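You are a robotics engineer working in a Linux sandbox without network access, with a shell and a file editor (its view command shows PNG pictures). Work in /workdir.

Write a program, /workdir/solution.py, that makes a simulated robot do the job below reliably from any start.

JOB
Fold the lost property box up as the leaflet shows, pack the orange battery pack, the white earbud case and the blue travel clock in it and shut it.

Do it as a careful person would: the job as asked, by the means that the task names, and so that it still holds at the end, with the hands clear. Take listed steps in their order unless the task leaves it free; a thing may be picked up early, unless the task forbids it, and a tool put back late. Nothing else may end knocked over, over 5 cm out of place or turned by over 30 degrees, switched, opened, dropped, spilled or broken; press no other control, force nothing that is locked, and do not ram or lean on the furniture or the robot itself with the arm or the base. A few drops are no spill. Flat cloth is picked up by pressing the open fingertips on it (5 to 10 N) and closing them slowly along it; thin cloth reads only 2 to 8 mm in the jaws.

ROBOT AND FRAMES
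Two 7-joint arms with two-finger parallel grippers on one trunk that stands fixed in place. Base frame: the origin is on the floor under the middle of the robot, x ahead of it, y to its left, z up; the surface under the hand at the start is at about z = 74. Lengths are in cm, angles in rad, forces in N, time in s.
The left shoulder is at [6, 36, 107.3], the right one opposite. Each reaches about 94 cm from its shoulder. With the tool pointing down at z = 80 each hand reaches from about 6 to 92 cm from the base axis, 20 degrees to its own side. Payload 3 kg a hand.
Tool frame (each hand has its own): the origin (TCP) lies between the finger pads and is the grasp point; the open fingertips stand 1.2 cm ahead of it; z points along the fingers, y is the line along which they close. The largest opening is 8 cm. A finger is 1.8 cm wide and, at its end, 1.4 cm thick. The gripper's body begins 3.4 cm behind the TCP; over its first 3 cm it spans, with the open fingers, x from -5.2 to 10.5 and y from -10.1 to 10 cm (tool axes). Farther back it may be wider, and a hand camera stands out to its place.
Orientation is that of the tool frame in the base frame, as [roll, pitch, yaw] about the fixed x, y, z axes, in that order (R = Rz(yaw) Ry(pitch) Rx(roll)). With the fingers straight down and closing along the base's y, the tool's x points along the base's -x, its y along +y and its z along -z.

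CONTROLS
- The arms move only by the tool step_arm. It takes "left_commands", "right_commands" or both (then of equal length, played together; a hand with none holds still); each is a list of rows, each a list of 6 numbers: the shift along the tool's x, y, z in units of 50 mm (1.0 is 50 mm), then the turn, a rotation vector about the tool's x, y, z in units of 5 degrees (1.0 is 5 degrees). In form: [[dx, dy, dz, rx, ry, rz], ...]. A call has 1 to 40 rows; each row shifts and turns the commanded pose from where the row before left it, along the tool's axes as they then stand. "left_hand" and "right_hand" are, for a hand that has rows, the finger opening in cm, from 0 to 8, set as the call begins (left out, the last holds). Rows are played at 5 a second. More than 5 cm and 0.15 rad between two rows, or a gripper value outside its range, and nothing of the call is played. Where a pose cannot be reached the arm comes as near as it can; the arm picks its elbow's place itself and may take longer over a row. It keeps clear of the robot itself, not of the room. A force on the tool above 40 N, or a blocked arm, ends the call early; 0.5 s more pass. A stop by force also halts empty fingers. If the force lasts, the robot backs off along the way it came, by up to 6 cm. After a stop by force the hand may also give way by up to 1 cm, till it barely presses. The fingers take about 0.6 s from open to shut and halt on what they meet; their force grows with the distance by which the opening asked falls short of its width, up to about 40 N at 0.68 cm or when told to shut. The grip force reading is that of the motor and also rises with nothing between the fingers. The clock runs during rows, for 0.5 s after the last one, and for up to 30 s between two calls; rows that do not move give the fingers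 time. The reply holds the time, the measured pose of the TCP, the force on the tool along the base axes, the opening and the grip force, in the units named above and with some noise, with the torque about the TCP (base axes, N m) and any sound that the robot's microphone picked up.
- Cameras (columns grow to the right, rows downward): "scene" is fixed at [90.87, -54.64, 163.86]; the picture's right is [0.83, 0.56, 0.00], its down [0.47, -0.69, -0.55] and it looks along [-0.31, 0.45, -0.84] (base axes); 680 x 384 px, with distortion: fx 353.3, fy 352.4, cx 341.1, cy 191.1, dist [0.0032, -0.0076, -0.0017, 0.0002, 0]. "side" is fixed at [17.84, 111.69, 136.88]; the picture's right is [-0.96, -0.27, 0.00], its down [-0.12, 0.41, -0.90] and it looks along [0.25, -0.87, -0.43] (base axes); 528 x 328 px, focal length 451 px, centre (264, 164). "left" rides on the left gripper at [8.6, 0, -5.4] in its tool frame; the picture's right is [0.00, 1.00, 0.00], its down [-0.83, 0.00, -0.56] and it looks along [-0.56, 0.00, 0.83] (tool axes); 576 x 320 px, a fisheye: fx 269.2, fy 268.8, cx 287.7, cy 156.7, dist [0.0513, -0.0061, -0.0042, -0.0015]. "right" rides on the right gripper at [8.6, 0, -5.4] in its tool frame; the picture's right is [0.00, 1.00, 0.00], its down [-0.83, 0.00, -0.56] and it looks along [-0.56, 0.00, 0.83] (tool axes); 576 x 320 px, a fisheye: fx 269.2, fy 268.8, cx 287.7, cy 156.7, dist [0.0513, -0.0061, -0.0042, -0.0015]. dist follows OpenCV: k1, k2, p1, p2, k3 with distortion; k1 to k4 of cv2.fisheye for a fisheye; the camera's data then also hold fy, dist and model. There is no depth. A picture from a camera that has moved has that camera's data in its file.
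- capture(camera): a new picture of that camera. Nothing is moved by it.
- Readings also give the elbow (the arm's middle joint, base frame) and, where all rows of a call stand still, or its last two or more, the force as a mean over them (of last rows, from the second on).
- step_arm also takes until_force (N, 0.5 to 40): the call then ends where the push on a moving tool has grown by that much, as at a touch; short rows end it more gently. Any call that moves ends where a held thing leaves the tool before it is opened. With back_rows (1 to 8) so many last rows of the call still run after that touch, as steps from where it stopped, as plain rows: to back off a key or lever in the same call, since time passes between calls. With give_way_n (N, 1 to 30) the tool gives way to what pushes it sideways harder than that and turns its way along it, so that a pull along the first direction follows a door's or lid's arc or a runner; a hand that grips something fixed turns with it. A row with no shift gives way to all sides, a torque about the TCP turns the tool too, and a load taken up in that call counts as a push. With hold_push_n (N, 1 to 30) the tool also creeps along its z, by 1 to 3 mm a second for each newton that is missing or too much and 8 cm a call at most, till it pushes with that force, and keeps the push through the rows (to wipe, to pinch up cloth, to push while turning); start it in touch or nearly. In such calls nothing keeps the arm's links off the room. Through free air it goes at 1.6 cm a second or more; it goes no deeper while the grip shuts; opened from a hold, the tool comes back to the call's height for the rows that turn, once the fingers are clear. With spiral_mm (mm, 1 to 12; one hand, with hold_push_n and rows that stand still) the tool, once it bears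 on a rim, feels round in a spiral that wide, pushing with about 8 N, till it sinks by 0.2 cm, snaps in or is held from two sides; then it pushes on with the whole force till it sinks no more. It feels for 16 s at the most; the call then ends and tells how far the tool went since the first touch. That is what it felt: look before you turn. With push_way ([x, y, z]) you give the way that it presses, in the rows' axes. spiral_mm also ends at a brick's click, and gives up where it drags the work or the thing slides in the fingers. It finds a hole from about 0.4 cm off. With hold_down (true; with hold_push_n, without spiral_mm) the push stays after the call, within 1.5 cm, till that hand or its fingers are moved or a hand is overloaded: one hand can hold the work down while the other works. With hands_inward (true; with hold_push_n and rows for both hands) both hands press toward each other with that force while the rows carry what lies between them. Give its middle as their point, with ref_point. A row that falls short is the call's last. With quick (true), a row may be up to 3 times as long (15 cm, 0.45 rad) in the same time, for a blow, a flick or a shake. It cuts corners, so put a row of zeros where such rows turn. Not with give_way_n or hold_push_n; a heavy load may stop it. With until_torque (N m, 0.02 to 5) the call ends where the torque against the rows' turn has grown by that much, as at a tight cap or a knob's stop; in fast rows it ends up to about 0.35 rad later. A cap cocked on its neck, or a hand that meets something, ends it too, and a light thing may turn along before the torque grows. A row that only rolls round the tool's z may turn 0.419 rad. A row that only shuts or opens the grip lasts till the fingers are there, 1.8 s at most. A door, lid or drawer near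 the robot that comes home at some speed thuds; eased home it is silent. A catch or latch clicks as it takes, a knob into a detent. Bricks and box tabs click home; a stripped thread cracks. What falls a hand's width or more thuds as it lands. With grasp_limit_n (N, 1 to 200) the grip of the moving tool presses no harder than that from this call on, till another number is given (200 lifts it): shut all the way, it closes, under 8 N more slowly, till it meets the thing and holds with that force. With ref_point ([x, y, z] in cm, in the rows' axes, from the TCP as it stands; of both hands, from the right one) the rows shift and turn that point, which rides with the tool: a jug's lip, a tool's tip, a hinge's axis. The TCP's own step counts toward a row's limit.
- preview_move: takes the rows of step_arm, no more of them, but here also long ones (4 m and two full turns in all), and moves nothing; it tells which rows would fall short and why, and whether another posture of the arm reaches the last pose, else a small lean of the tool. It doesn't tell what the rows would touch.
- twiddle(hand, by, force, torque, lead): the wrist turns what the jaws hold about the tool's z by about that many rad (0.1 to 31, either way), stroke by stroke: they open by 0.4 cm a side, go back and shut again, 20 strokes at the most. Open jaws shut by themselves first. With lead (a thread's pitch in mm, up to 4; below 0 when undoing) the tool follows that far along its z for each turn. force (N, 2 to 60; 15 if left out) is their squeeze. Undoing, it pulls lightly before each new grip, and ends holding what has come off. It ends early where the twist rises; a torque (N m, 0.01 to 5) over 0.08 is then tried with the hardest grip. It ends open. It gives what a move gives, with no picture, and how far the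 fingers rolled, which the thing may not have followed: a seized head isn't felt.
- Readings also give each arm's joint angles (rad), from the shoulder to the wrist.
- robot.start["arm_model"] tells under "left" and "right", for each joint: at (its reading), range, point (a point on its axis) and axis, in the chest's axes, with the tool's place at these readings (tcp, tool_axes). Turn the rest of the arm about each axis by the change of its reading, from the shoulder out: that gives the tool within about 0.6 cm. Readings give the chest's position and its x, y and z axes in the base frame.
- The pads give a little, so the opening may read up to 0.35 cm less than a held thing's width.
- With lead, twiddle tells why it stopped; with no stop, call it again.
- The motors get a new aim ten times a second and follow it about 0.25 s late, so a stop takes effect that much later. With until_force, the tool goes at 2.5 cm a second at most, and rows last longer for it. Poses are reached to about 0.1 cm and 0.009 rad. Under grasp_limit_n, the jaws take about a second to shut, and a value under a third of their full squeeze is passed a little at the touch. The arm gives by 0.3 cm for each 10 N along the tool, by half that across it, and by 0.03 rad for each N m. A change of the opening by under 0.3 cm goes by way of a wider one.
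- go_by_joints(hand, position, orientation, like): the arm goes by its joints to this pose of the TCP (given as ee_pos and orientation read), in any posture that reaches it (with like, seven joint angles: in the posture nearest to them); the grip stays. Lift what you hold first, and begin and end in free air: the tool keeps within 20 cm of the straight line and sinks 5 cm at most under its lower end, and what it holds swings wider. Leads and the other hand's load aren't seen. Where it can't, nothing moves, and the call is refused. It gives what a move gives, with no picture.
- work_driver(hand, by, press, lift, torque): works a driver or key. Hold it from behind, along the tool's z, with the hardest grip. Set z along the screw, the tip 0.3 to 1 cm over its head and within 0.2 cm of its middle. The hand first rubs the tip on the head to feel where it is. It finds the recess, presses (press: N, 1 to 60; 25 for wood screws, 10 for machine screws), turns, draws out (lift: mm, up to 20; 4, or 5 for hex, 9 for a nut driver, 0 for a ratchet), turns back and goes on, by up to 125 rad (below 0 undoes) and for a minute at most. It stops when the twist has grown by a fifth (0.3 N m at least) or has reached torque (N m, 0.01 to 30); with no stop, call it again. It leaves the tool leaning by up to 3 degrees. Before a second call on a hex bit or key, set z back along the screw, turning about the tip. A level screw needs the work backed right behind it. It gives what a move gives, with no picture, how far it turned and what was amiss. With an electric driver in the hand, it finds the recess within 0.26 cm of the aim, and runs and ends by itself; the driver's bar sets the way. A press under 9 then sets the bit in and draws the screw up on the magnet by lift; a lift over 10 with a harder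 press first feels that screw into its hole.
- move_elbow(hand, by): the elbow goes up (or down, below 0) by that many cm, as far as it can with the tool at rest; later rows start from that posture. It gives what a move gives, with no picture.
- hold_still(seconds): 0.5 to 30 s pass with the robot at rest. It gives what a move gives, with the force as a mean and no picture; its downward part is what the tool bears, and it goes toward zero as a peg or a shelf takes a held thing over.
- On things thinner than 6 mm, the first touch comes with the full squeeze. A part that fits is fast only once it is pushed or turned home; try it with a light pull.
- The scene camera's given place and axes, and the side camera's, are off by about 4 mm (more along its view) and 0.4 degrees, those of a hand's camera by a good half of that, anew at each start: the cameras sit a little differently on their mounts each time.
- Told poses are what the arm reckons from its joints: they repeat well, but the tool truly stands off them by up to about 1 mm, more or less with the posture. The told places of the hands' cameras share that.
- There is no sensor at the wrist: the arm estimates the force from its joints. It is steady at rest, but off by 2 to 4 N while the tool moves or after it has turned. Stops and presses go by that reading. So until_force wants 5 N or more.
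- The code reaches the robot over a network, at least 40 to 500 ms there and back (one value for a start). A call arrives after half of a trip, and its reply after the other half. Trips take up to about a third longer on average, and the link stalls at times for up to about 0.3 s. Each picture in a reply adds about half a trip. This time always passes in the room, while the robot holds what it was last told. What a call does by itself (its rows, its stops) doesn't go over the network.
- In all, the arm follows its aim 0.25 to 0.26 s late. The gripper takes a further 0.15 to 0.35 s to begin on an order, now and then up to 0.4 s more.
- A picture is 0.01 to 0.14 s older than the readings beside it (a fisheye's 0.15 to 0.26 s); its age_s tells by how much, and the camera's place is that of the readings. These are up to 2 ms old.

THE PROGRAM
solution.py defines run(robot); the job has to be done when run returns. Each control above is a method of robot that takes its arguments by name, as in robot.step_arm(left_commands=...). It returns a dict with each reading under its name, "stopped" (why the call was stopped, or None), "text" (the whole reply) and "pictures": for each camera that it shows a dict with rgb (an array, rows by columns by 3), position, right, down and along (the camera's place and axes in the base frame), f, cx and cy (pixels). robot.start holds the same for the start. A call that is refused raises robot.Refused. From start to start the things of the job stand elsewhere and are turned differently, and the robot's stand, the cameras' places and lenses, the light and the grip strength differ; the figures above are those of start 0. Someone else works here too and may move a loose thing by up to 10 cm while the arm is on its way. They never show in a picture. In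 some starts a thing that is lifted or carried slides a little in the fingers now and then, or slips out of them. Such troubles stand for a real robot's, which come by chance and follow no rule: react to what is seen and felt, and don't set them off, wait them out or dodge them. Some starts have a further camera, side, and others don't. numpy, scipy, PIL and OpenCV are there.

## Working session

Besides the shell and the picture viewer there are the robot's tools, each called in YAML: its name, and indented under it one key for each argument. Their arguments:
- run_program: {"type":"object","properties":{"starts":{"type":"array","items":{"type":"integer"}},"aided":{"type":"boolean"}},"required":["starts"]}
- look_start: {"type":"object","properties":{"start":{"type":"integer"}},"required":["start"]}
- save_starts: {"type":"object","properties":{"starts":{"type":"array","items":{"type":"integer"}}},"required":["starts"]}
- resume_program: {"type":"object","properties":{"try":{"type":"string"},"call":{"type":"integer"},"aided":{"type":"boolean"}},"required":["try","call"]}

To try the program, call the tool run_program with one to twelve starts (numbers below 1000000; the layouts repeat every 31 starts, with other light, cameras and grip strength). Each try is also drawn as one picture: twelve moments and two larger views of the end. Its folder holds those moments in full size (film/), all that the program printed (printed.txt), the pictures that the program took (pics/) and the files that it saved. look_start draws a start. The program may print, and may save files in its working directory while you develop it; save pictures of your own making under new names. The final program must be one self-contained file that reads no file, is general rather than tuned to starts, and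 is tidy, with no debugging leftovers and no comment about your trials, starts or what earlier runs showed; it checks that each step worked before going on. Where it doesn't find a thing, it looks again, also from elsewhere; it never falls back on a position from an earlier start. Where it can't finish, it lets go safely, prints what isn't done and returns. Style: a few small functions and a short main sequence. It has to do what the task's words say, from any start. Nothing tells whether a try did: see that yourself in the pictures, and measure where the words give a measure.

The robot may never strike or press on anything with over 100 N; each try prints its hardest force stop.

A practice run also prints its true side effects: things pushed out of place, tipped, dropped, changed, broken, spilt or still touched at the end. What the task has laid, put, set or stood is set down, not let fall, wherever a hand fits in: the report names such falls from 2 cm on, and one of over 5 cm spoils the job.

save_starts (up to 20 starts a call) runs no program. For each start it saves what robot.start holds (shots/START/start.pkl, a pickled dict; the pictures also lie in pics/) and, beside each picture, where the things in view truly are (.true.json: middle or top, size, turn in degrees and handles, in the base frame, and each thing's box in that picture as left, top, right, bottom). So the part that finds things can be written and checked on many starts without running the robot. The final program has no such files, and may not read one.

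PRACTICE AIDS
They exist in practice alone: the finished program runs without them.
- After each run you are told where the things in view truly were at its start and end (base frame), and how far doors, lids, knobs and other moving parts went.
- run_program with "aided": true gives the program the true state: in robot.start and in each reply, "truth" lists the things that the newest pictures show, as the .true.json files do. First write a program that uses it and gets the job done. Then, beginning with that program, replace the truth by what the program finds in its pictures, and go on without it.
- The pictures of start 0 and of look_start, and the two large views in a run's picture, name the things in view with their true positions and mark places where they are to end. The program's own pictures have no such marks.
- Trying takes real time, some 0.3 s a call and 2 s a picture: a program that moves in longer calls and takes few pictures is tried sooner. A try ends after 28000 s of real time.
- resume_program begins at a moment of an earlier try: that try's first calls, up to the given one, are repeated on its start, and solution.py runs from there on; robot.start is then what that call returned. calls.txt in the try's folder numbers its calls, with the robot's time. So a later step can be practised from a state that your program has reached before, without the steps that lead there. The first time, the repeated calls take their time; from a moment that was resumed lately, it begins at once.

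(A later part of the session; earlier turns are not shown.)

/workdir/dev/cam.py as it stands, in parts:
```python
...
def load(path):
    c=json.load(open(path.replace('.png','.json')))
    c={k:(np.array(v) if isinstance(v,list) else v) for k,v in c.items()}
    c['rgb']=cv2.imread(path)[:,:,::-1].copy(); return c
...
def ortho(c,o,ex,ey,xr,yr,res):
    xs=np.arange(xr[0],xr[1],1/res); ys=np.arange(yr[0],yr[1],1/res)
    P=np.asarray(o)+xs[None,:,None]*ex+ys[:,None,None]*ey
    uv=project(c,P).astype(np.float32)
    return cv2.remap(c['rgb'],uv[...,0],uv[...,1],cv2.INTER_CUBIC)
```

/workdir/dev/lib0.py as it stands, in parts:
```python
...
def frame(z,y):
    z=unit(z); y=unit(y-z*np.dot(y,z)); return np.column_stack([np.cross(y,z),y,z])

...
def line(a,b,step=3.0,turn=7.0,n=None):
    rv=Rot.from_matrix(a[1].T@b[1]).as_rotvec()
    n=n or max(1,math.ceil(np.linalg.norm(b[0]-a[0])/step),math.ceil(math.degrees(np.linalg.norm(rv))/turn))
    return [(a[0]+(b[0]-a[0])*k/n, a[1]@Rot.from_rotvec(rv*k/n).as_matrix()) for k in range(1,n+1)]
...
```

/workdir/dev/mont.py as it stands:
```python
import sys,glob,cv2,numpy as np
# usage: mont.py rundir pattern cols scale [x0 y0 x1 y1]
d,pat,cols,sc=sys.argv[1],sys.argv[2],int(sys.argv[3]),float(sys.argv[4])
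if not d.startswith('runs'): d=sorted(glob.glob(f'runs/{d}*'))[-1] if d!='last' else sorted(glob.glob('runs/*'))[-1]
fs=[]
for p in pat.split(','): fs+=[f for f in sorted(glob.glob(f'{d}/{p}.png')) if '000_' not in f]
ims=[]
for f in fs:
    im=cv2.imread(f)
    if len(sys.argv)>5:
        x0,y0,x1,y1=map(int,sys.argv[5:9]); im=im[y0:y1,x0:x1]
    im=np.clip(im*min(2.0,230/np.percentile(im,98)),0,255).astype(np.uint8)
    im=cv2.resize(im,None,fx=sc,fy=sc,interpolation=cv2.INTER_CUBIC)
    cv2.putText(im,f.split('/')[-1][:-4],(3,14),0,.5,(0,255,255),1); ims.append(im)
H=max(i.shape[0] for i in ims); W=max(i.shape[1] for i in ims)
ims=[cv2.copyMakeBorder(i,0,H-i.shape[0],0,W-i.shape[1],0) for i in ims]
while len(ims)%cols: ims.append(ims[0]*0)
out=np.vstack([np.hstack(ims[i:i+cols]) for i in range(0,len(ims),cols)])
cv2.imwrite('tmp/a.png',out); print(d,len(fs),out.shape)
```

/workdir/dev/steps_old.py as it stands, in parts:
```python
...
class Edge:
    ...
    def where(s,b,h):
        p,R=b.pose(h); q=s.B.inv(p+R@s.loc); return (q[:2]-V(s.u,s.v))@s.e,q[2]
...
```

```bash
cd /workdir
ls runs/031_start0/film; diff <(head -240 runs/030_start0/calls.txt) <(head -240 runs/031_start0/calls.txt) | head -8; sed -n 186,200p runs/031_start0/calls.txt | tr '\n' ';'; python3 dev/mont.py last 'film/0[6-9]*,film/1*' 3 0.8
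```

```text
00_439s.png
01_488s.png
02_515s.png
03_572s.png
04_611s.png
05_615s.png
06_620s.png
07_623s.png
08_643s.png
09_653s.png
10_714s.png
11_715s.png
193,240c193,240
< 193 502.4 s step_arm
< 194 506.5 s step_arm
< 195 508.1 s step_arm
< 196 510.0 s step_arm
< 197 511.6 s step_arm
< 198 514.7 s step_arm
< 199 514.8 s capture
186 488.3 s step_arm;187 489.7 s step_arm;188 492.8 s step_arm;189 492.9 s capture;190 496.7 s step_arm;191 498.5 s step_arm;192 500.6 s step_arm;193 502.8 s step_arm;194 506.8 s step_arm;195 508.5 s step_arm;196 510.5 s step_arm;197 512.2 s step_arm;198 515.2 s step_arm;199 515.4 s capture;200 519.5 s step_arm;runs/031_start0 6 (640, 1536, 3)
```

View /workdir/tmp/a.png

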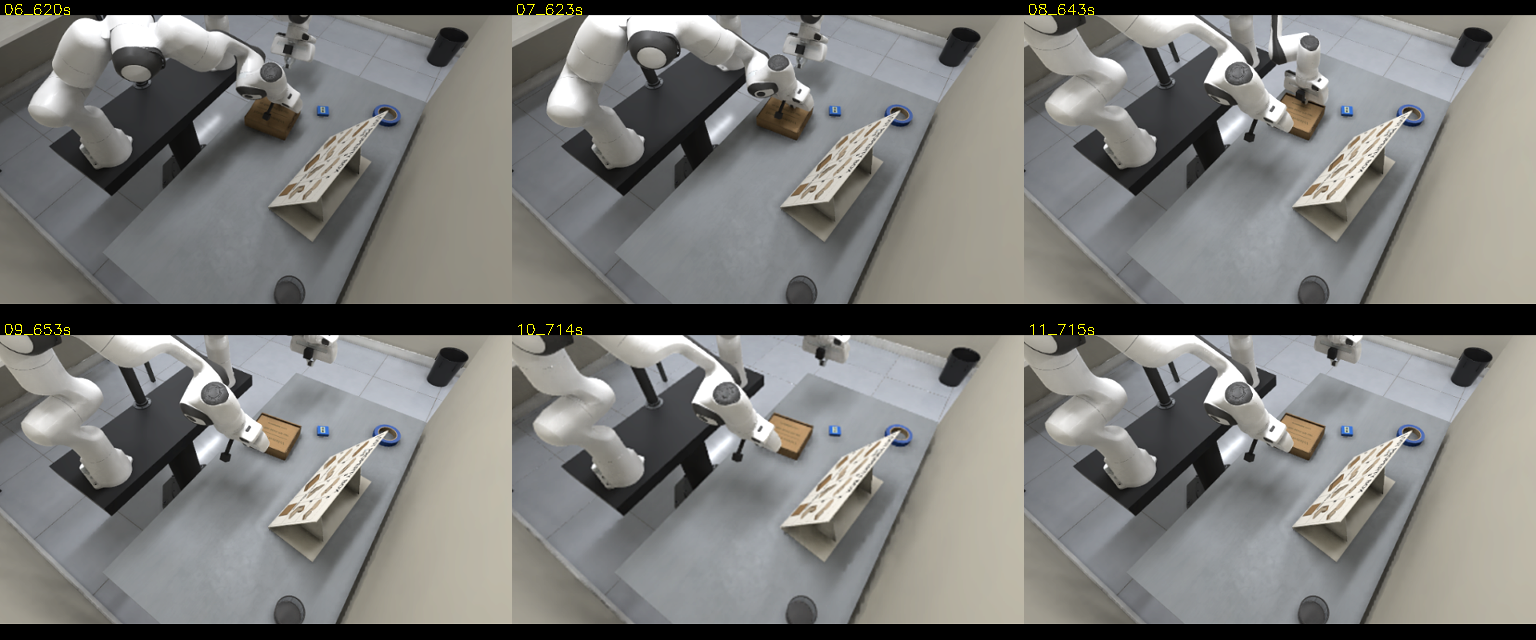

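```bash
cd /workdir; cat > tmp/lay.py <<'E'
import sys,json,glob,pickle,numpy as np,cv2,math
sys.path.insert(0,'dev'); import cam
rows=[]; ims=[]
for k in range(31):
    T={}
    for f in glob.glob(f'shots/{k}/pics/*.true.json'):
        t=json.load(open(f)); t=t if isinstance(t,list) else t['things']
        T.update({x['name']:x for x in t})
    S=pickle.load(open(f'shots/{k}/start.pkl','rb'))
    prof=[]
    for n,c in S['pictures'].items():
        c={a:(np.array(b) if isinstance(b,list) else b) for a,b in c.items()}
        o=cam.ortho(c,[0,0,74],np.array([0,1.,0]),np.array([1.,0,0]),(-60,60),(25,65),4).astype(np.float32)
        ok=(o.sum(2)>0); g=np.log(cv2.GaussianBlur(o,(0,0),1)+8); d=np.linalg.norm(g[4:]-g[:-4],axis=2)*(ok[4:]&ok[:-4])
        prof.append(np.minimum(d,0.25).mean(1))
    p=np.sum(prof,0); e=25.5+p.argmax()/4
    b=T['lost property box']; f=lambda n:(f"({T[n]['centre'][0]:.0f},{T[n]['centre'][1]:.0f},{T[n]['centre'][2]-74:.1f})" if n in T else '-')
    print(k,f"e={e:.1f}",b['centre'][:2],round((b['yaw']+360)%360-180),b['size'][0],'O',f('orange battery pack'),'W',f('white earbud case'),'B',f('blue travel clock'),'L',f('box leaflet'),T.get('box leaflet',{}).get('yaw'),[n for n in T if not n.startswith('lost') and n not in('orange battery pack','white earbud case','blue travel clock','box leaflet')],'side' in S['pictures'],np.round(S['left_ee_pos']),np.round(S['right_ee_pos']))
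E
python3 tmp/lay.py
```

```text
0 e=35.5 [49.7, 7.9] 12 19.2 O (46,-36,1.0) W (62,-50,1.1) B (64,35,0.9) L - None [] True [48. 19. 98.] [ 56. -36. 103.]
1 e=49.8 [68.5, 1.4] -8 19.2 O (60,-35,1.1) W (75,-41,1.1) B (61,41,0.9) L - None [] True [ 64.  16. 100.] [ 61. -29.  98.]
2 e=45.5 [64.1, 16.0] -18 19.2 O (57,-34,1.0) W (86,-32,1.1) B (69,43,0.9) L - None [] True [ 58.  21. 106.] [ 50. -16. 107.]
3 e=35.5 [58.8, 19.8] 6 19.2 O (68,-28,1.0) W (48,-24,1.1) B (64,48,0.9) L - None [] True [ 43.  29. 102.] [ 59. -17. 106.]
4 e=45.5 [65.6, -3.8] 9 19.2 O (78,-30,1.2) W (55,-34,1.2) B (62,34,0.9) L - None [] True [ 49.  16. 104.] [ 54. -35.  98.]
5 e=45.0 [59.8, 7.4] 15 19.2 O (62,-33,1.0) W (53,-28,1.1) B (70,38,0.9) L - None [] True [ 60.  21. 108.] [ 53. -27. 100.]
6 e=45.0 [65.6, -2.9] -2 19.2 O (67,-50,1.0) W (72,-38,1.3) B (62,26,0.9) L - None [] True [ 55.  14. 106.] [ 31. -70.  98.]
7 e=45.2 [69.6, 15.1] 7 19.2 O (77,-26,1.0) W (73,-38,1.1) B (63,42,0.9) L - None [] True [50. 23. 98.] [ 59. -27. 105.]
8 e=40.5 [63.1, 13.8] 7 19.2 O (56,-20,1.1) W (58,-33,1.1) B (73,41,0.9) L - None [] True [ 56.  32. 100.] [ 49. -16. 102.]
9 e=45.5 [69.0, 12.4] -11 19.2 O (63,-29,1.0) W (76,-32,1.1) B (57,38,0.9) L - None [] True [ 49.  16. 103.] [ 59. -21.  99.]
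10 e=40.0 [60.6, 15.7] -8 19.2 O (54,-37,1.0) W (47,-25,1.1) B (68,42,0.9) L - None [] True [ 50.  23. 101.] [ 53. -20.  98.]
11 e=46.0 [61.5, 15.2] -9 19.2 O (53,-29,1.0) W (73,-27,1.1) B (66,40,0.9) L - None [] True [ 50.  29. 103.] [ 53. -23. 101.]
12 e=45.2 [60.2, 5.1] -170 19.2 O (58,-30,1.0) W (80,-45,1.1) B (67,46,0.9) L - None [] True [ 59.  29. 107.] [ 54. -22. 100.]
13 e=45.2 [64.3, 13.1] -18 19.2 O (60,-30,1.0) W (74,-32,1.1) B (52,36,0.9) L - None [] True [ 54.  22. 103.] [ 54. -18.  99.]
14 e=40.2 [53.9, -0.4] 11 19.2 O (48,-43,1.0) W (64,-41,1.1) B (66,21,0.9) L - None [] True [51. 16. 98.] [ 46. -28. 101.]
15 e=45.2 [63.1, 5.4] 23 19.2 O (62,-46,1.0) W (52,-35,1.1) B (84,32,0.9) L - None [] True [ 50.  12. 100.] [ 57. -35. 107.]
16 e=50.0 [70.3, 18.0] -20 19.2 O (68,-22,1.0) W (84,-15,1.1) B (66,54,0.9) L - None [] True [ 56.  29. 103.] [ 51. -16. 100.]
17 e=40.0 [54.9, 22.2] -2 19.2 O (57,-20,1.0) W (46,-11,1.3) B (63,53,0.9) L - None [] True [ 47.  28. 102.] [52. -9. 97.]
18 e=55.2 [70.9, 0.7] 11 19.2 O (64,-37,1.0) W (84,-44,1.1) B (70,37,0.9) L - None [] True [ 66.  14. 104.] [ 59. -36. 102.]
19 e=39.2 [56.9, 26.9] -23 19.2 O (63,-27,1.0) W (46,-21,1.1) B (49,51,0.9) L - None [] True [45. 37. 98.] [ 41.  -6. 106.]
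20 e=49.8 [62.1, 0.4] -6 19.2 O (60,-41,1.0) W (73,-31,1.2) B (63,34,0.9) L - None [] True [60. 16. 98.] [ 47. -29. 103.]
21 e=44.8 [59.8, 8.2] -26 19.2 O (53,-26,1.2) W (76,-40,1.1) B (64,36,0.9) L - None [] True [ 47.  25. 105.] [ 56. -20. 100.]
22 e=40.0 [61.5, -7.3] -12 19.2 O (80,-40,1.0) W (76,-50,1.1) B (63,19,0.9) L - None [] True [ 57.  12. 103.] [ 47. -36.  98.]
23 e=50.0 [66.0, 11.9] -5 19.2 O (66,-32,1.0) W (62,-45,1.1) B (75,38,0.9) L - None [] True [ 60.  19. 101.] [ 60. -33. 107.]
24 e=39.8 [62.5, 24.1] 13 19.2 O (49,-30,1.0) W (69,-21,1.1) B (62,52,0.9) L - None [] True [ 55.  38. 107.] [ 50. -18. 102.]
25 e=50.2 [65.1, 13.5] 0 19.2 O (88,-27,1.0) W (63,-30,1.1) B (58,43,0.9) L - None [] True [ 48.  20. 100.] [ 62. -31. 105.]
26 e=45.5 [65.4, -13.2] -158 19.2 O (86,-37,1.0) W (82,-49,1.1) B (52,25,0.9) L - None [] True [ 41.   3. 106.] [ 59. -37. 102.]
27 e=50.2 [72.6, 24.1] -29 19.2 O (62,-20,1.0) W (82,-20,1.1) B (75,56,0.9) L - None [] True [ 54.  37. 107.] [48. -6. 99.]
28 e=40.0 [56.4, 10.4] 3 19.2 O (56,-36,1.0) W (78,-36,1.1) B (56,40,0.9) L - None [] True [ 50.  24. 103.] [ 56. -24. 104.]
29 e=40.5 [65.0, -7.6] 9 19.2 O (72,-40,1.2) W (81,-52,1.1) B (53,16,0.9) L (92,0,13.3) -82.0 [] True [ 62.  12. 106.] [ 52. -45. 107.]
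30 e=45.0 [58.0, 13.3] -9 19.2 O (54,-28,1.0) W (68,-32,1.1) B (69,49,0.9) L - None [] True [ 61.  25. 108.] [ 60. -17. 105.]
```

```bash
cd /workdir; cat > tmp/lay2.py <<'E'
import sys,json,glob,pickle,numpy as np,cv2,math
sys.path.insert(0,'dev'); import cam
ims=[]
for k in map(int,sys.argv[1:]):
    S=pickle.load(open(f'shots/{k}/start.pkl','rb'))
    out=None
    for n in ('scene','side'):
        c={a:(np.array(b) if isinstance(b,list) else b) for a,b in S['pictures'][n].items()}
        o=cam.ortho(c,[0,0,74],np.array([0,-1.,0]),np.array([-1.,0,0]),(-100,100),(-125,-25),2.0)
        o=np.clip(o*min(2.0,230/np.percentile(o,98)),0,255).astype(np.uint8)
        out=o if out is None else np.where(out.sum(2,keepdims=True)>0,out,o)
    out=np.ascontiguousarray(out[:,:,::-1])
    for y in (-60,-40,0,40,60): cv2.line(out,(200-2*y,190),(200-2*y,200),(0,255,255))
    for x in (40,60,80,100): cv2.line(out,(0,250-2*x),(8,250-2*x),(0,255,255))
    cv2.putText(out,str(k),(10,14),0,.5,(0,255,255),1); ims.append(out)
    print(k,np.round(S['left_joint angles'],1),np.round(S['right_joint angles'],1),np.round(S['right_orientation'],1))
cv2.imwrite('tmp/a.png',np.vstack([np.hstack(ims[i:i+4]) for i in range(0,len(ims),4)]))
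E
python3 tmp/lay2.py 0 3 6 15 17 18 19 22 24 25 26 27 29 12 16 4
```

```text
0 [ 0.3 -0.2  0.1  2.5  0.   0.8  0.4] [-0.  -0.1  0.   2.3  0.   0.9 -0. ] [ 3.1  0.  -3.1]
3 [ 0.1 -0.5  0.1  2.7  0.1  0.9  0.1] [ 0.3  0.1  0.1  2.  -0.   1.   0.3] [ 3.1  0.  -3.1]
6 [ 0.4 -0.   0.1  2.1  0.   1.   0.4] [-1.  -0.2  0.   2.6  0.   0.8 -0.9] [ 3.1  0.  -3.1]
15 [ 0.4 -0.   0.1  2.3  0.   0.9  0.5] [ 0.  -0.1  0.   2.2  0.   1.1  0. ] [3.1 0.  3.1]
17 [ 0.1 -0.3  0.1  2.6  0.   0.9  0.2] [ 0.4  0.1  0.1  2.3 -0.   0.8  0.5] [ 3.1  0.  -3.1]
18 [ 0.3  0.3  0.   1.7 -0.   1.1  0.4] [ 0.   0.  -0.   2.2  0.   0.9  0. ] [ 3.1  0.  -3.1]
19 [-0.1 -0.3  0.   2.7  0.   0.8 -0. ] [ 0.5 -0.2  0.2  2.4  0.   1.   0.7] [-3.1  0.   3.1]
22 [ 0.4  0.1  0.1  2.1 -0.   1.   0.4] [-0.  -0.3  0.   2.6  0.   0.8  0. ] [3.1 0.  3.1]
24 [-0.  -0.2 -0.   2.3 -0.   1.  -0. ] [ 0.3 -0.2  0.1  2.4  0.   0.9  0.4] [3.1 0.  3.1]
25 [ 0.2 -0.2  0.1  2.5  0.   0.9  0.3] [0.1 0.  0.  2.1 0.  1.  0.1] [-3.1  0.  -3.1]
26 [ 0.6 -0.2  0.1  2.3  0.   1.   0.7] [-0.   0.  -0.   2.2  0.   0.9 -0. ] [ 3.1  0.  -3.1]
27 [-0.  -0.2  0.   2.3  0.   1.1 -0. ] [0.5 0.  0.1 2.3 0.  0.9 0.6] [ 3.1  0.  -3.1]
29 [ 0.3  0.2  0.1  1.8 -0.   1.1  0.4] [-0.2 -0.2 -0.   2.3 -0.   1.  -0.2] [-3.1  0.  -3.1]
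12 [ 0.1 -0.   0.   2.1  0.   1.1  0.1] [ 0.2 -0.1  0.1  2.3  0.   0.9  0.3] [-3.1  0.   3.1]
16 [ 0.1 -0.1  0.1  2.3  0.   0.9  0.1] [ 0.3 -0.1  0.1  2.3  0.   0.9  0.4] [ 3.1 -0.  -3.1]
4 [ 0.3 -0.2  0.1  2.3  0.   1.   0.4] [ 0.  -0.1  0.   2.4  0.   0.8  0. ] [ 3.1  0.  -3.1]
```

View /workdir/tmp/a.png

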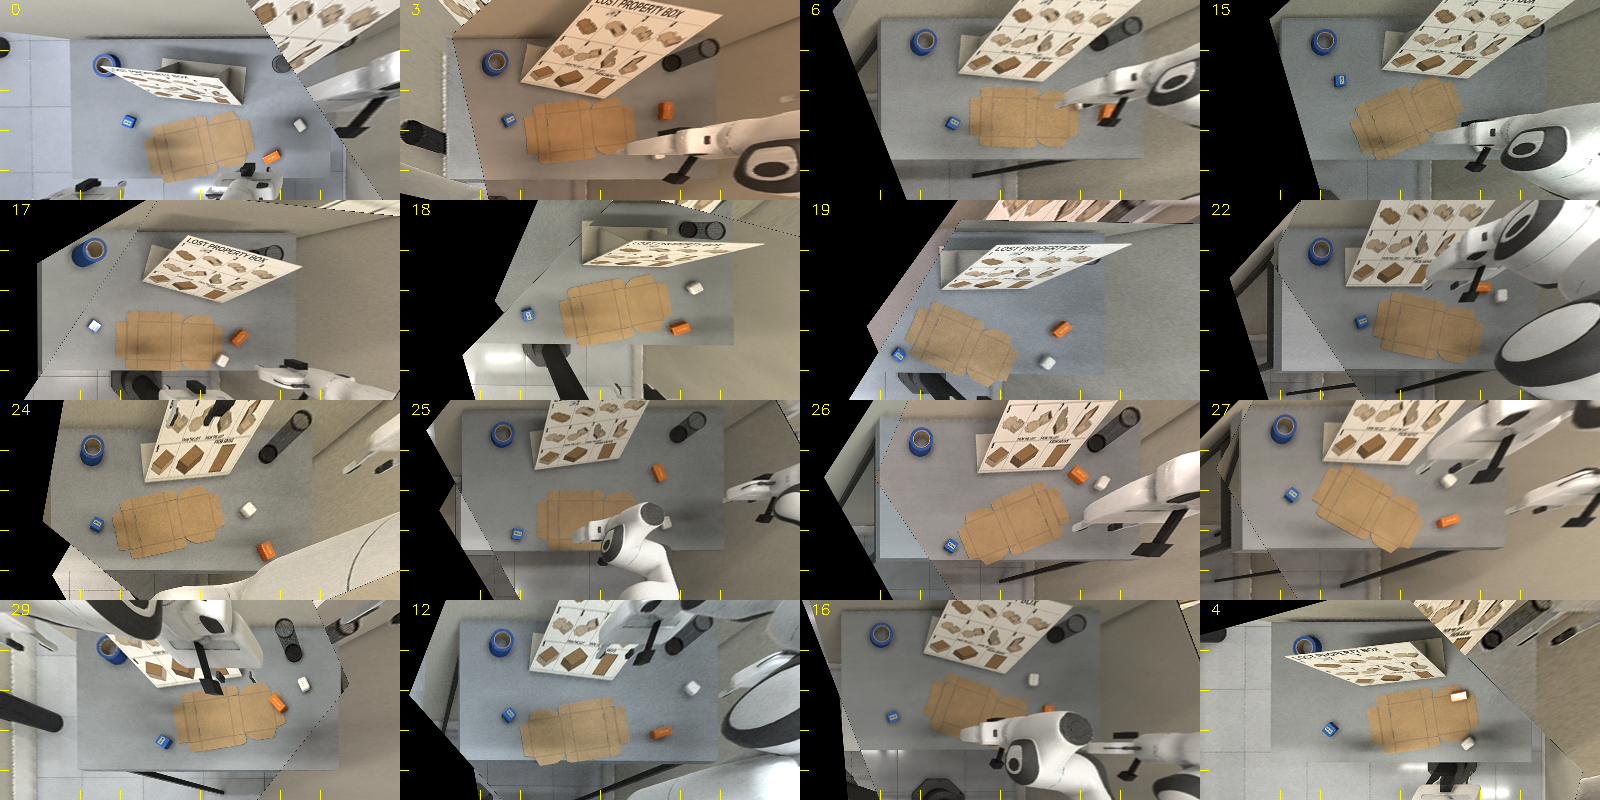

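```bash
cd /workdir
mkdir -p src; cat > src/a_head.py <<'E'
"""Folds the lost property box as its leaflet shows, packs the three things and shuts it.

Lengths are in cm and angles in degrees. Places on the box are (u, v, h): u across it, away from
the robot; v along it, from the lid toward the front wall; h above the table. The hand on the
side of the front wall is the box's front hand, the other one its back hand.
"""
import math

import cv2
import numpy as np
from scipy.optimize import least_squares
from scipy.spatial.transform import Rotation

X, Y, Z = np.eye(3)
HANDS = ('left', 'right')
SIDE = {'left': 1, 'right': -1}
TABLE = 74.0                    # height of the table top
REACH = 76.0                    # level distance from the shoulder that an upright hand reaches well
TIP = (0, 0, 1.2)               # middle of the fingertips, in the tool frame
TOE = (-0.9, 0, 1.2)            # their edge on the side away from the camera
CAMERA = np.array([8.6, 0, -5.4])

HALF_U, HALF_V, WALL, LID, WING = 9.6, 8.45, 5.2, 16.2, 4.5
WING_U, WING_V = 9.2, -23.45
THINGS = {                      # length, width, height
    'orange battery pack': (8.2, 4.2, 2.0),
    'white earbud case': (5.8, 4.4, 2.2),
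    'blue travel clock': (5.2, 5.2, 1.8),
}


class Trouble(Exception):
    """A move or a look did not go as planned; the step may be tried again."""


class Unfinished(Exception):
    """A step could not be done."""


# ---------------------------------------------------------------- geometry

def vec(*values):
    return np.array(values, float)


def unit(v):
    return v / np.linalg.norm(v)


def sin(angle):
    return math.sin(math.radians(angle))


def cos(angle):
    return math.cos(math.radians(angle))


def tan(angle):
    return math.tan(math.radians(angle))


def heading(v):
    return math.degrees(math.atan2(v[1], v[0]))


def wrap(angle, middle=0, period=360):
    return (angle - middle + period / 2) % period + middle - period / 2


def spin(axis, angle):
    return Rotation.from_rotvec(unit(axis) * math.radians(angle)).as_matrix()


def turned(pose, point, axis, angle):
    R = spin(axis, angle)
    return point + R @ (pose[0] - point), R @ pose[1]


def shoulder(hand):
    return vec(6, 36 * SIDE[hand], TABLE)


class Frame:
    """Axes (u, v, h) on the table. They are mirrored where v points to the robot's right."""

    def __init__(self, origin, course):
        self.origin, self.course = vec(origin[0], origin[1], TABLE), course
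        v = vec(cos(course), sin(course), 0)
        self.mirror = 1 if v[1] > 0 else -1
        self.axes = np.column_stack([np.cross(v, Z) * self.mirror, v, Z])
        self.front, self.back = HANDS[::self.mirror]

    def point(self, u, v, h=0):
        return self.origin + self.axes @ vec(u, v, h)

    def place(self, local):
        return self.origin + np.asarray(local) @ self.axes.T

    def toward(self, other, share):
        return Frame(self.origin + (other.origin - self.origin) * share,
                     self.course + wrap(other.course - self.course) * share)

    def near(self, other, distance, angle):
        return (np.linalg.norm(self.origin - other.origin) < distance
                and abs(wrap(self.course - other.course)) < angle)

    def pose(self, u, v, h, cam=180, lu=0, lv=0, at=TIP):
        """The tool's point `at` on (u, v, h), its camera toward `cam`, leaning by lu and lv."""
        z = -unit(self.axes @ vec(tan(lu), tan(lv), 1))
        x = self.axes @ vec(cos(cam), sin(cam), 0)
        x = unit(x - z * (x @ z))
        R = np.column_stack([x, np.cross(z, x), z])
        return self.point(u, v, h) - R @ (vec(*at) * vec(1, self.mirror, 1)), R


BASE = Frame((0, 0), 90)
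E
cat > src/b_arms.py <<'E'


# ---------------------------------------------------------------- moving the arms

def split(hand, R):
    """An orientation as a lean and a heading within the range of that hand's wrist."""
    axis = np.cross(-Z, R[:, 2])
    lean = axis * math.acos(min(1.0, -R[2, 2])) / max(np.linalg.norm(axis), 1e-9)
    return lean, wrap(heading(Rotation.from_rotvec(-lean).apply(R[:, 0])), 180 - 45 * SIDE[hand])


def between(hand, a, b, share):
    (lean_a, head_a), (lean_b, head_b) = split(hand, a[1]), split(hand, b[1])
    lean = Rotation.from_rotvec(lean_a + (lean_b - lean_a) * share).as_matrix()
    return a[0] + (b[0] - a[0]) * share, lean @ spin(Z, head_a + (head_b - head_a) * share) @ np.diag([1., -1, -1])


def rows_of(start, path):
    rows = []
    for (p, R), (q, S) in zip([start] + path, path):
        turn = Rotation.from_matrix(R.T @ S).as_rotvec(degrees=True)
        rows.append(np.r_[R.T @ (q - p) / 5, turn / 5].tolist())
    return rows


class Arms:
    """Plays paths of tool poses, each a (position, rotation) pair, and checks that they arrive."""

    def __init__(self, robot):
        self.robot, self.readings, self.text = robot, robot.start, ''
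        self.aim = {hand: self.pose(hand) for hand in HANDS}

    def pose(self, hand):
        R = Rotation.from_euler('xyz', self.readings[hand + '_orientation']).as_matrix()
        return vec(*self.readings[hand + '_ee_pos']), R

    def width(self, hand):
        return self.readings[hand + '_gripper_width']

    def call(self, name, **arguments):
        try:
            reply = getattr(self.robot, name)(**arguments)
        except self.robot.Refused as refusal:
            raise Trouble(f'{name} was refused: {refusal}') from None
        if 'left_ee_pos' in reply:
            self.readings, self.text = reply, reply['text']
        return reply

    def wait(self, seconds):
        self.call('hold_still', seconds=seconds)

    def way(self, hand, *poses, step=3.0, turn=7.0):
        """Rows from the present aim through the poses, slowing down before each."""
        a, path = self.aim[hand], []
        for b in poses:
            (lean_a, head_a), (lean_b, head_b) = split(hand, a[1]), split(hand, b[1])
            angle = math.hypot(math.degrees(np.linalg.norm(lean_b - lean_a)), head_b - head_a)
            length = np.linalg.norm(b[0] - a[0])
            n = max(1, math.ceil(length / step), math.ceil(angle / turn))
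            marks = list(range(1, n)) + ([n - 0.4, n - 0.1] if length / n > 1.2 else []) + [n]
            path += [between(hand, a, b, mark / n) for mark in marks]
            a = b
        return path

    def play(self, paths, grip=None, pressing=False, **options):
        """With `pressing`, the hands keep their aim beyond the place where they stand."""
        n = max(map(len, paths.values()))
        paths = {hand: path + path[-1:] * (n - len(path)) for hand, path in paths.items()}
        for first in range(0, n, 40):
            arguments = dict(options)
            for hand, path in paths.items():
                arguments[hand + '_commands'] = rows_of(self.aim[hand], path[first:first + 40])
                if grip is not None:
                    arguments[hand + '_hand'] = float(grip)
            trouble = self.call('step_arm', **arguments)['stopped']
            for hand, path in paths.items():
                self.aim[hand] = path[first:first + 40][-1]
                miss = np.linalg.norm(self.aim[hand][0] - self.pose(hand)[0])
                if miss > 1.3 and 'hold_push_n' not in options:
                    trouble = trouble or f'the {hand} hand fell short by {miss:.1f} cm'
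            if trouble or not (pressing or first + 40 < n):
                self.aim.update({hand: self.pose(hand) for hand in (HANDS if trouble else paths)})
            if trouble:
                raise Trouble(trouble)

    def go(self, hand, *poses, grip=None, step=3.0, turn=7.0, **options):
        self.play({hand: self.way(hand, *poses, step=step, turn=turn)}, grip, **options)

    def both(self, poses, grip=None):
        self.play({hand: self.way(hand, *route) for hand, route in poses.items()}, grip)

    def grip(self, hand, opening, **options):
        self.play({hand: [self.aim[hand]] * 5}, opening, **options)
        return self.width(hand)

    def shifted(self, hand, by):
        return self.aim[hand][0] + by, self.aim[hand][1]

    def raised(self, hand, height=10):
        return self.shifted(hand, Z * max(0, TABLE + height - self.aim[hand][0][2]))

    def press(self, hand, force, rows=4, **options):
        down = self.aim[hand][1].T @ -Z
        self.play({hand: [self.aim[hand]] * rows}, hold_push_n=force, push_way=down.tolist(), **options)

    def aside(self, *hands):
        """Raises the hands and takes them out to their own sides."""
        self.both({hand: [self.raised(hand, 15), BASE.pose(48, 44 * SIDE[hand], 24)] for hand in hands})

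    def back_off(self):
        """Lets go of any card and draws both hands out along their fingers."""
        for hand in HANDS:
            for move in (lambda: self.grip(hand, max(2.5, self.width(hand))),
                         lambda: self.go(hand, self.shifted(hand, -self.aim[hand][1][:, 2] * 5), step=1),
                         lambda: self.go(hand, self.raised(hand, 15))):
                try:
                    move()
                except Trouble as trouble:
                    print(f'while backing off: {trouble}')
E
cat > src/d_steps.py <<'E'


# ---------------------------------------------------------------- handling the card

class Hinge:
    """A point on a panel's crease, and the edge of a shut hand's fingertips that works the panel."""

    def __init__(self, box, u, v, outward, cam, lv=0):
        self.box, self.spot, self.cam, self.lv = box, vec(u, v), cam, lv
        self.outward = vec(cos(outward), sin(outward))
        self.toe = (-0.9 * cos(outward - cam), 0, 1.2)

    def pose(self, out, h, lean):
        lu, lv = self.outward * lean
        return self.box.pose(*(self.spot + self.outward * out), h, self.cam, lu, lv + self.lv, self.toe)

    def arc(self, angle, radius, lean):
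        """On the panel's underside when the panel is folded up by that angle."""
        return self.pose(radius * cos(angle) + 0.1 * sin(angle), 0.1 + radius * sin(angle) - 0.1 * cos(angle), lean)


def hold_down(arms, hand, box, u, v, *attitude):
    arms.go(hand, arms.raised(hand), box.pose(u, v, 9, *attitude), grip=0)
    arms.go(hand, box.pose(u, v, 1.0, *attitude))
    arms.press(hand, 25, hold_down=True)


def ease_up(arms, hand):
    arms.go(hand, arms.shifted(hand, Z * 2.5), step=0.3)
    arms.go(hand, arms.raised(hand, 12))


def pinch(arms, hand, pose_at, height, opening, thickness):
    """Comes down over an upright wall and grips it."""
    arms.go(hand, arms.raised(hand), pose_at(9), grip=opening)
    arms.go(hand, pose_at(height))
    width = arms.grip(hand, 0, grasp_limit_n=200)
    if not thickness[0] < width < thickness[1]:
        raise Trouble(f'the {hand} hand holds {width:.2f} cm where it expected a wall')


def pinch_side(arms, hand, box, side, end, flare=0):
    def pose_at(h):
        return box.pose(side * (HALF_U + (h - 0.1) * tan(flare)), 5.8 * end, h, 180 - 90 * end, flare * side, 22 * end)
    pinch(arms, hand, pose_at, 3.2, 4.5, (0.05, 0.5))


def pinch_front(arms, box, u):
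    pinch(arms, box.front, lambda h: box.pose(u, 8.2, h), 3.0, 4, (0.4, 1.0))


def let_go(arms, hand, opening=4):
    arms.grip(hand, opening)
    arms.go(hand, arms.raised(hand, 12))


def tipping(arms, hand, box, u, angle):
    """The path of a hand that holds the box and tips it about the line at u on the table."""
    axis = np.cross(Z, box.axes[:, 0] * np.sign(u))
    return [turned(arms.aim[hand], box.point(u, 0), axis, t) for t in np.linspace(0, angle, 2 + int(angle / 3))]


def reach_under(arms, hand, hinge, length):
    """Brings the fingertips under a panel that stands out over the table's edge."""
    arms.go(hand, arms.raised(hand), hinge.pose(length + 1.8, 9, 25), hinge.pose(length + 1.8, -2.3, 25),
            hinge.pose(length - 0.8, -2.3, 25), grip=0)


def crease(arms, hand, hinge, length, over, overhanging, lean=10):
    """Folds a panel well past upright and keeps it there a while, since it springs back."""
    def pose(out, h):
        return hinge.pose(out, h, lean * np.clip(1 - out / (length - 1.3), 0, 1))

    def arc(t):
        radius = length - 1.2
        return pose(radius * cos(t) + 0.1 * sin(t), 0.1 + radius * sin(t) - 0.1 * cos(t))

    if overhanging:
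        reach_under(arms, hand, hinge, length)
        rise = [hinge.arc(t, length - np.interp(t, [0, 90], [0.8, 1.2]), np.interp(t, [0, 90], [25, lean]))
                for t in range(-15, 91, 15)]
    else:
        arms.go(hand, arms.raised(hand), pose(length + 0.8, 9), pose(length + 0.8, 0.45), grip=0)
        rise = [pose((length - 0.1) * cos(t), max(0.45, length * sin(t) - 1.1)) for t in range(15, 86, 10)]
    arms.go(hand, *rise, step=1.5)
    arms.go(hand, *map(arc, np.linspace(90, over, 9)), step=1.0)
    arms.wait(5)
    arms.go(hand, *map(arc, np.linspace(over, 70, 7)), pose(length - 1.3, length - 1), pose(length - 1.3, 10), step=1.5)


def leaning_in(hand, point, cam):
    """A pose with the fingertips on the point, leaning toward the shoulder where it is far out."""
    away = (point - shoulder(hand))[:2]
    lean = min(25.0, max(0.0, np.linalg.norm(away) - REACH) * 2.8)
    return BASE.pose(point[0], point[1], point[2] - TABLE, cam, *(-unit(away) * lean))


def drag_spot(hand, box, goal, v, edge):
    def room(u):
        ends = [frame.point(u, v) for frame in (box, goal)]
        return min(min(p[0] - edge, REACH + 3 - np.linalg.norm(p - shoulder(hand))) for p in ends) - 0.3 * abs(u)
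    return max(range(-6, 7, 2), key=room), v


def drag(arms, box, goal, edge):
    """Slides the flat blank to the goal under a fingertip of each hand."""
    spots = {box.front: drag_spot(box.front, box, goal, 11, edge), box.back: drag_spot(box.back, box, goal, -22, edge)}

    def poses(frame, h):
        return {hand: leaning_in(hand, frame.point(*spot, h), 180) for hand, spot in spots.items()}

    arms.both({hand: [arms.raised(hand, 15), poses(box, 14)[hand], poses(box, 0.8)[hand]] for hand in spots}, grip=0)
    arms.play({hand: arms.way(hand, pose, step=0.1) for hand, pose in poses(box, -0.1).items()}, pressing=True)
    n = 2 + int(max(np.linalg.norm(box.point(*spot) - goal.point(*spot)) for spot in spots.values()) / 0.8)
    path = [poses(box.toward(goal, k / n), -0.1) for k in range(1, n + 1)]
    arms.play({hand: [step[hand] for step in path] for hand in spots}, pressing=True)
    arms.both({hand: [arms.shifted(hand, Z * 3)] for hand in spots})


def carry_box(arms, hand, box, goal):
    """Slides the box to the goal by the wall that the hand holds."""
    angle, shift = wrap(goal.course - box.course), goal.origin - box.origin
    n = 2 + int(max(np.linalg.norm(shift), abs(angle)) / 2)
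    path = []
    for k in range(1, n + 1):
        share = (1 - cos(180 * k / n)) / 2
        p, R = turned(arms.aim[hand], box.origin, Z, angle * share)
        path.append((p + shift * share + Z * 0.15 * min(1, 5 * share, 5 - 5 * share), R))
    arms.play({hand: path})


# ---------------------------------------------------------------- the folds

def start_far_side(arms, box):
    """Holds the far side flat and lifts the rest, so that the side stays a little off the table."""
    front, back = box.front, box.back
    arms.both({front: [arms.raised(front), box.pose(-10, 14, 13, 90)], back: [arms.raised(back), box.pose(10, -14, 13, 230)]})
    hinge, length = Hinge(box, HALF_U, 3, 180, 0), 2 * HALF_U + WALL
    reach_under(arms, front, hinge, length)
    hold_down(arms, back, box, HALF_U + 2.7, -7, 250, 10, -8)
    lift = [hinge.arc(t, length - 0.8, 25) for t in np.linspace(-4, 35, 14)]
    arms.go(front, *lift)
    arms.wait(3)
    arms.go(front, *lift[:3:-1], hinge.pose(length + 3, 2, 25))
    ease_up(arms, back)


def fold_side(arms, box, side, over):
    """Side 1 is the far one, side -1 the near one, which stands out over the table's edge."""
    holder, worker = (box.front, box.back)[::side]
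    arms.both({worker: [arms.raised(worker), box.pose(15 * side, -13 * side, 12, 90 + 90 * side)],
               holder: [arms.raised(holder), box.pose(-7 * side, 15 * side, 12, 180 - 90 * side)]})
    hold_down(arms, holder, box, -7 * side, 6 * side, 180 - 90 * side, *HOLD_LEAN[side])
    crease(arms, worker, Hinge(box, HALF_U * side, -7.3 * side, 90 - 90 * side, 90 + 90 * side, WORK_LEAN[side]), WALL, over, side < 0)
    ease_up(arms, holder)


HOLD_LEAN = {1: (12, 13), -1: (-8, -18)}
WORK_LEAN = {1: -3, -1: 5}


def fold_ear(arms, box, side, end, over):
    """Swings an ear in while the other hand steadies the side that it hangs on."""
    worker, holder = (box.front, box.back)[::end]
    cam = 180 - 70 * end

    def pose(t, gap, h=3.0):
        facing = cos(cam) * side * cos(t) + sin(cam) * end * sin(t)
        off = gap + 0.1 + 0.9 * abs(facing) + 1.8 * math.sqrt(max(0, 1 - facing ** 2))
        return box.pose(side * (9.85 - 4 * sin(t) + off * cos(t)), end * (8.03 + 4 * cos(t) + off * sin(t)), h, cam, 0, 10 * end)

    arms.go(worker, arms.raised(worker), pose(-25, 1.5, 10), grip=0)
    pinch_side(arms, holder, box, side, -end, 5)
    arms.go(worker, pose(-25, 1.5))
    arms.go(worker, *[pose(t, 0) for t in np.linspace(-12, over, 14)], step=1.2)
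    arms.wait(5)
    arms.go(worker, *[pose(t, 0.3) for t in np.linspace(over, 55, 7)], step=1.5)
    arms.go(worker, arms.raised(worker, 12))
    let_go(arms, holder)


def scoop(arms, hand, holder, box, hinge, length):
    """The holder tips the box, so that the other hand gets under the end of a flat panel."""
    up = tipping(arms, holder, box, -HALF_U, 18)
    arms.go(hand, arms.raised(hand, 12), hinge.pose(length + 3, 12, 28), hinge.pose(length + 3, 2.6, 28), grip=0)
    arms.play({holder: up})
    arms.go(hand, hinge.pose(length - 1.2, 2.6, 28))
    arms.play({holder: up[::-1]})


def raise_front_wall(arms, box):
    hinge = Hinge(box, 7, HALF_V, 90, 90)
    scoop(arms, box.front, box.back, box, hinge, 10.65)
    arms.go(box.front, *[hinge.arc(t, 9.75 - t / 180, 28 - t / 9) for t in range(22, 93, 7)], step=1.5)
    arms.wait(3)
    arms.go(box.front, hinge.pose(9, 9, 10), step=1.5)


def roll_inner_wall(arms, box):
    """One finger backs the front wall while the other rolls the inner wall over and down."""
    def pose(v, h, lean, opening=5.6):
        return box.pose(-1, v, h, 180, 0, lean, (0, (opening - 0.4) / 2, 1.2))

    hand = box.front
    arms.go(hand, arms.raised(hand, 13), pose(26, 12, 20), pose(26, 3.3, 43), grip=5.6)
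    for place in ((18, 3.3, 43), (15, 4.6, 43), (12, 4.8, 43), (10, 4.5, 43), (8.65, 4.2, 43), (8.65, 3.9, 31), (8.65, 3.6, 20)):
        arms.go(hand, pose(*place), step=1.0, turn=4)
    for place in ((8.65, 3.1, 15, 5.1), (8.65, 2.6, 10, 4.6), (8.65, 2.2, 7, 4.0), (8.65, 1.9, 5, 3.4),
                  (8.65, 1.9, 2, 2.6), (8.6, 1.9, 0, 1.8), (8.6, 1.9, 0, 1.1)):
        path = [between(hand, arms.aim[hand], pose(*place), share) for share in (1 / 3, 2 / 3, 1, 1)]
        arms.play({hand: path}, place[3], grasp_limit_n=25)
    width = arms.grip(hand, 0)
    let_go(arms, hand, 3)
    if not 0.4 < width < 1.0:
        raise Trouble(f'the front wall is {width:.2f} cm thick')


def press_tabs_home(arms, box):
    hand = box.front
    for u in (5.1, -5.1):
        arms.go(hand, arms.raised(hand), box.pose(u, 8.0, 9), box.pose(u, 8.0, 6.1), grip=0)
        arms.press(hand, 20, 12)
        print('tabs', u, [l for l in arms.text.split('\n') if 'heard' in l], arms.pose(hand)[0][2] - TABLE - 1.2)
        arms.go(hand, arms.shifted(hand, Z * 2), step=0.3)


def raise_back_wall(arms, box):
    """Swings the back wall up with the lid on it. The front hand holds the front wall."""
    hinge, length = Hinge(box, 4, -HALF_V, 270, 270), 25.95
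    scoop(arms, box.back, box.front, box, hinge, length)
    sweep = [hinge.arc(t, length - 1.3 - t / 75, min(43, 28 + t * 14 / 90)) for t in np.linspace(10, 110, 11)]
    arms.go(box.back, *sweep, step=2)
    arms.wait(2)
    arms.go(box.back, *sweep[:0:-1], hinge.pose(30, 11, 35), hinge.pose(30, 26, 30), step=2)


def fold_flap(arms, box, rise):
    """Grips the flap of the raised lid and folds it while laying the lid back on the table."""
    def pose(rise, angle, out=2.8):
        v = -HALF_V - 21.35 * cos(rise) - out * cos(rise + angle)
        return box.pose(0, v, 0.1 + 21.35 * sin(rise) + out * sin(rise + angle), 180, 0, rise + angle - 90)

    hand = box.back
    arms.go(hand, pose(rise, 0, 8), grip=8)
    arms.go(hand, pose(rise, 0))
    if arms.grip(hand, 0) < 0.05:
        raise Trouble('the flap is not between the fingers')
    arms.go(hand, *[pose(rise + (2 - rise) * k, 120 * k) for k in np.linspace(0, 1, 12)])
    arms.wait(5)
    arms.go(hand, pose(2, 105), pose(2, 90), pose(2, 75))
    arms.grip(hand, 5)
    arms.go(hand, pose(2, 75, 9), arms.raised(hand, 14))


def start_far_wing(arms, box):
    """Holds the far wing flat and tips the box, so that the wing stays a little off the table."""
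    pinch_front(arms, box, -5)
    hold_down(arms, box.back, box, WING_U + 2.3, WING_V, 250, 10, -8)
    up = tipping(arms, box.front, box, 9.5, 39)
    arms.play({box.front: up})
    arms.wait(3)
    arms.play({box.front: up[::-1]})
    ease_up(arms, box.back)
    let_go(arms, box.front)


def fold_wing(arms, box, side, over):
    front, back = box.front, box.back
    cam = 90 + 90 * side
    arms.both({back: [arms.raised(back, 13), box.pose(13 * side, WING_V - 12, 14, cam)],
               front: [arms.raised(front, 13), box.pose(-6.5 * side, WING_V + 13, 13, 110)]})
    hold_down(arms, front, box, *WING_HOLD[side])
    crease(arms, back, Hinge(box, WING_U * side, WING_V - 3, 90 - 90 * side, cam, -3), WING, over, side < 0, 16 - 3 * side)
    ease_up(arms, front)


WING_HOLD = {1: (-6.5, WING_V + 7.3, 110, -10, 5), -1: (7, WING_V + 7.5, 100, 6, 10)}


def lid_point(angle, out, off=0.0):
    """(v, h) on the lid when it has swung by that angle; the back wall stands up first."""
    wall = min(90, 0.76 * angle)
    return vec(-HALF_V - 5.23 * cos(wall) - out * cos(angle) - off * sin(angle),
               0.1 + 5.23 * sin(wall) + out * sin(angle) - off * cos(angle))


def behind_lid(box, angle, gap=0.1):
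    u, lu = np.interp(angle, [130, 157], [0, 1.5]), np.interp(angle, [130, 157], [0, 8])
    out, lean = np.interp(angle, [72, 100, 135], [10, 12, 12.5]), np.interp(angle, [100, 150, 170], [42, 35, 31])
    return box.pose(u, *lid_point(angle, out, gap), 270, lu, -lean, TOE)


def swing_lid(arms, box):
    """The front hand lifts the lid by its flap; the back hand takes it over and swings it on."""
    def on_flap(angle, out=2.9):
        way = angle + np.interp(angle, [2, 30], [88, 68])
        return box.pose(0, *(lid_point(angle, LID) + out * vec(-cos(way), sin(way))), 180, 0, way - 90, (0, 0, 0))

    def before_wall(gap):
        return box.pose(0, 8.65 + gap, 4.2, 90, 0, 30, TOE)

    front, back = box.front, box.back
    arms.aside(back)
    arms.go(front, arms.raised(front, 15), on_flap(2, 13), grip=8)
    arms.go(front, on_flap(2))
    if arms.grip(front, 0) < 0.05:
        raise Trouble('the flap is not between the fingers')
    arms.go(front, *map(on_flap, np.linspace(2, 80, 13)))
    arms.go(back, behind_lid(box, 80, 14), behind_lid(box, 80, 0.3), grip=0)
    arms.grip(front, 3)
    arms.go(front, on_flap(80, 10))
    arms.go(front, box.pose(0, 14, 22, 135, 0, 30), box.pose(0, 14, 12, 90, 0, 30), before_wall(3), before_wall(0), grip=7)
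    arms.go(back, *[behind_lid(box, t) for t in np.linspace(80, 135, 10)], step=2)
    arms.go(front, before_wall(6))


def tuck_flap(arms, box):
    """The front hand bends the flap in while the back hand lowers the lid."""
    def toe(v, h):
        return box.pose(-1.5, v, h, 90, -10, 36, TOE)

    front, back = box.front, box.back
    arms.go(front, toe(16, 10), grip=0)
    arms.go(back, *[behind_lid(box, t) for t in np.linspace(135, 157, 6)], step=2)
    arms.go(front, toe(11, 9.8), toe(9, 9.2), toe(7.5, 8.6), toe(6.2, 8.4), step=0.7)
    angles, marks = np.linspace(157, 167, 8), [157, 164, 167]
    arms.play({back: [behind_lid(box, t) for t in angles],
               front: [toe(np.interp(t, marks, [6.2, 6.6, 7.0]), np.interp(t, marks, [8.4, 7.3, 7.0])) for t in angles]})
    arms.go(front, toe(19, 13))
    arms.go(back, *[behind_lid(box, t) for t in np.linspace(167, 171, 4)])
    ease_up(arms, back)


def press_lid(arms, box):
    hand = box.front
    arms.go(hand, arms.raised(hand, 14), box.pose(0, 5.8, 13, 90), box.pose(0, 5.8, 9, 90), grip=0)
    arms.go(hand, box.pose(0, 5.8, 5.35, 90), step=0.2)
    arms.wait(2)
    ease_up(arms, hand)
E
sed -n 1,12p /dev/null; python3 - <<'E'
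import pickle,json,glob
S=pickle.load(open('/workdir/shots/0/start.pkl','rb')); print(S.keys()); print({k:(v if k!='rgb' else v.shape) for k,v in S['pictures']['left'].items()})
zs=set()
for k in range(31):
    for f in glob.glob(f'/workdir/shots/{k}/pics/*.true.json'):
        t=json.load(open(f)); t=t if isinstance(t,list) else t['things']
        for x in t:
            if 'size' in x and 'inside' not in x['name']: zs.add((x['name'],tuple(x['size']),x.get('foot_top_z',[0])[0] if 'property' in x['name'] else 0))
print(zs)
E
```

```text
dict_keys(['stopped', 'text', 'time', 'left_ee_pos', 'left_orientation', 'left_wrist_force', 'left_wrist_torque', 'left_gripper_width', 'left_grasp_force', 'left_joint angles', 'left_elbow', 'right_ee_pos', 'right_orientation', 'right_wrist_force', 'right_wrist_torque', 'right_gripper_width', 'right_grasp_force', 'right_joint angles', 'right_elbow', 'chest position', 'chest axes', 'pictures', 'arm_model'])
{'position': array([ 39.22,  19.32, 103.55]), 'right': array([-8.e-04,  1.e+00, -8.e-04]), 'down': array([0.8272, 0.0011, 0.5619]), 'along': array([ 5.619e-01, -2.000e-04, -8.272e-01]), 'f': 269.2, 'cx': 287.7, 'cy': 156.7, 'fy': 268.8, 'dist': array([ 0.0513, -0.0061, -0.0042, -0.0015]), 'model': 'fisheye', 'age_s': 0.212, 'rgb': (320, 576, 3)}
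{('blue travel clock', (5.2, 5.2, 1.8), 0), ('orange battery pack', (8.2, 4.2, 2.0), 0), ('white earbud case', (5.8, 4.4, 2.2), 0), ('box leaflet', (42.0, 19.3, 26.5), 0), ('lost property box', (19.2, 16.9, 0.2), 74.0)}
```

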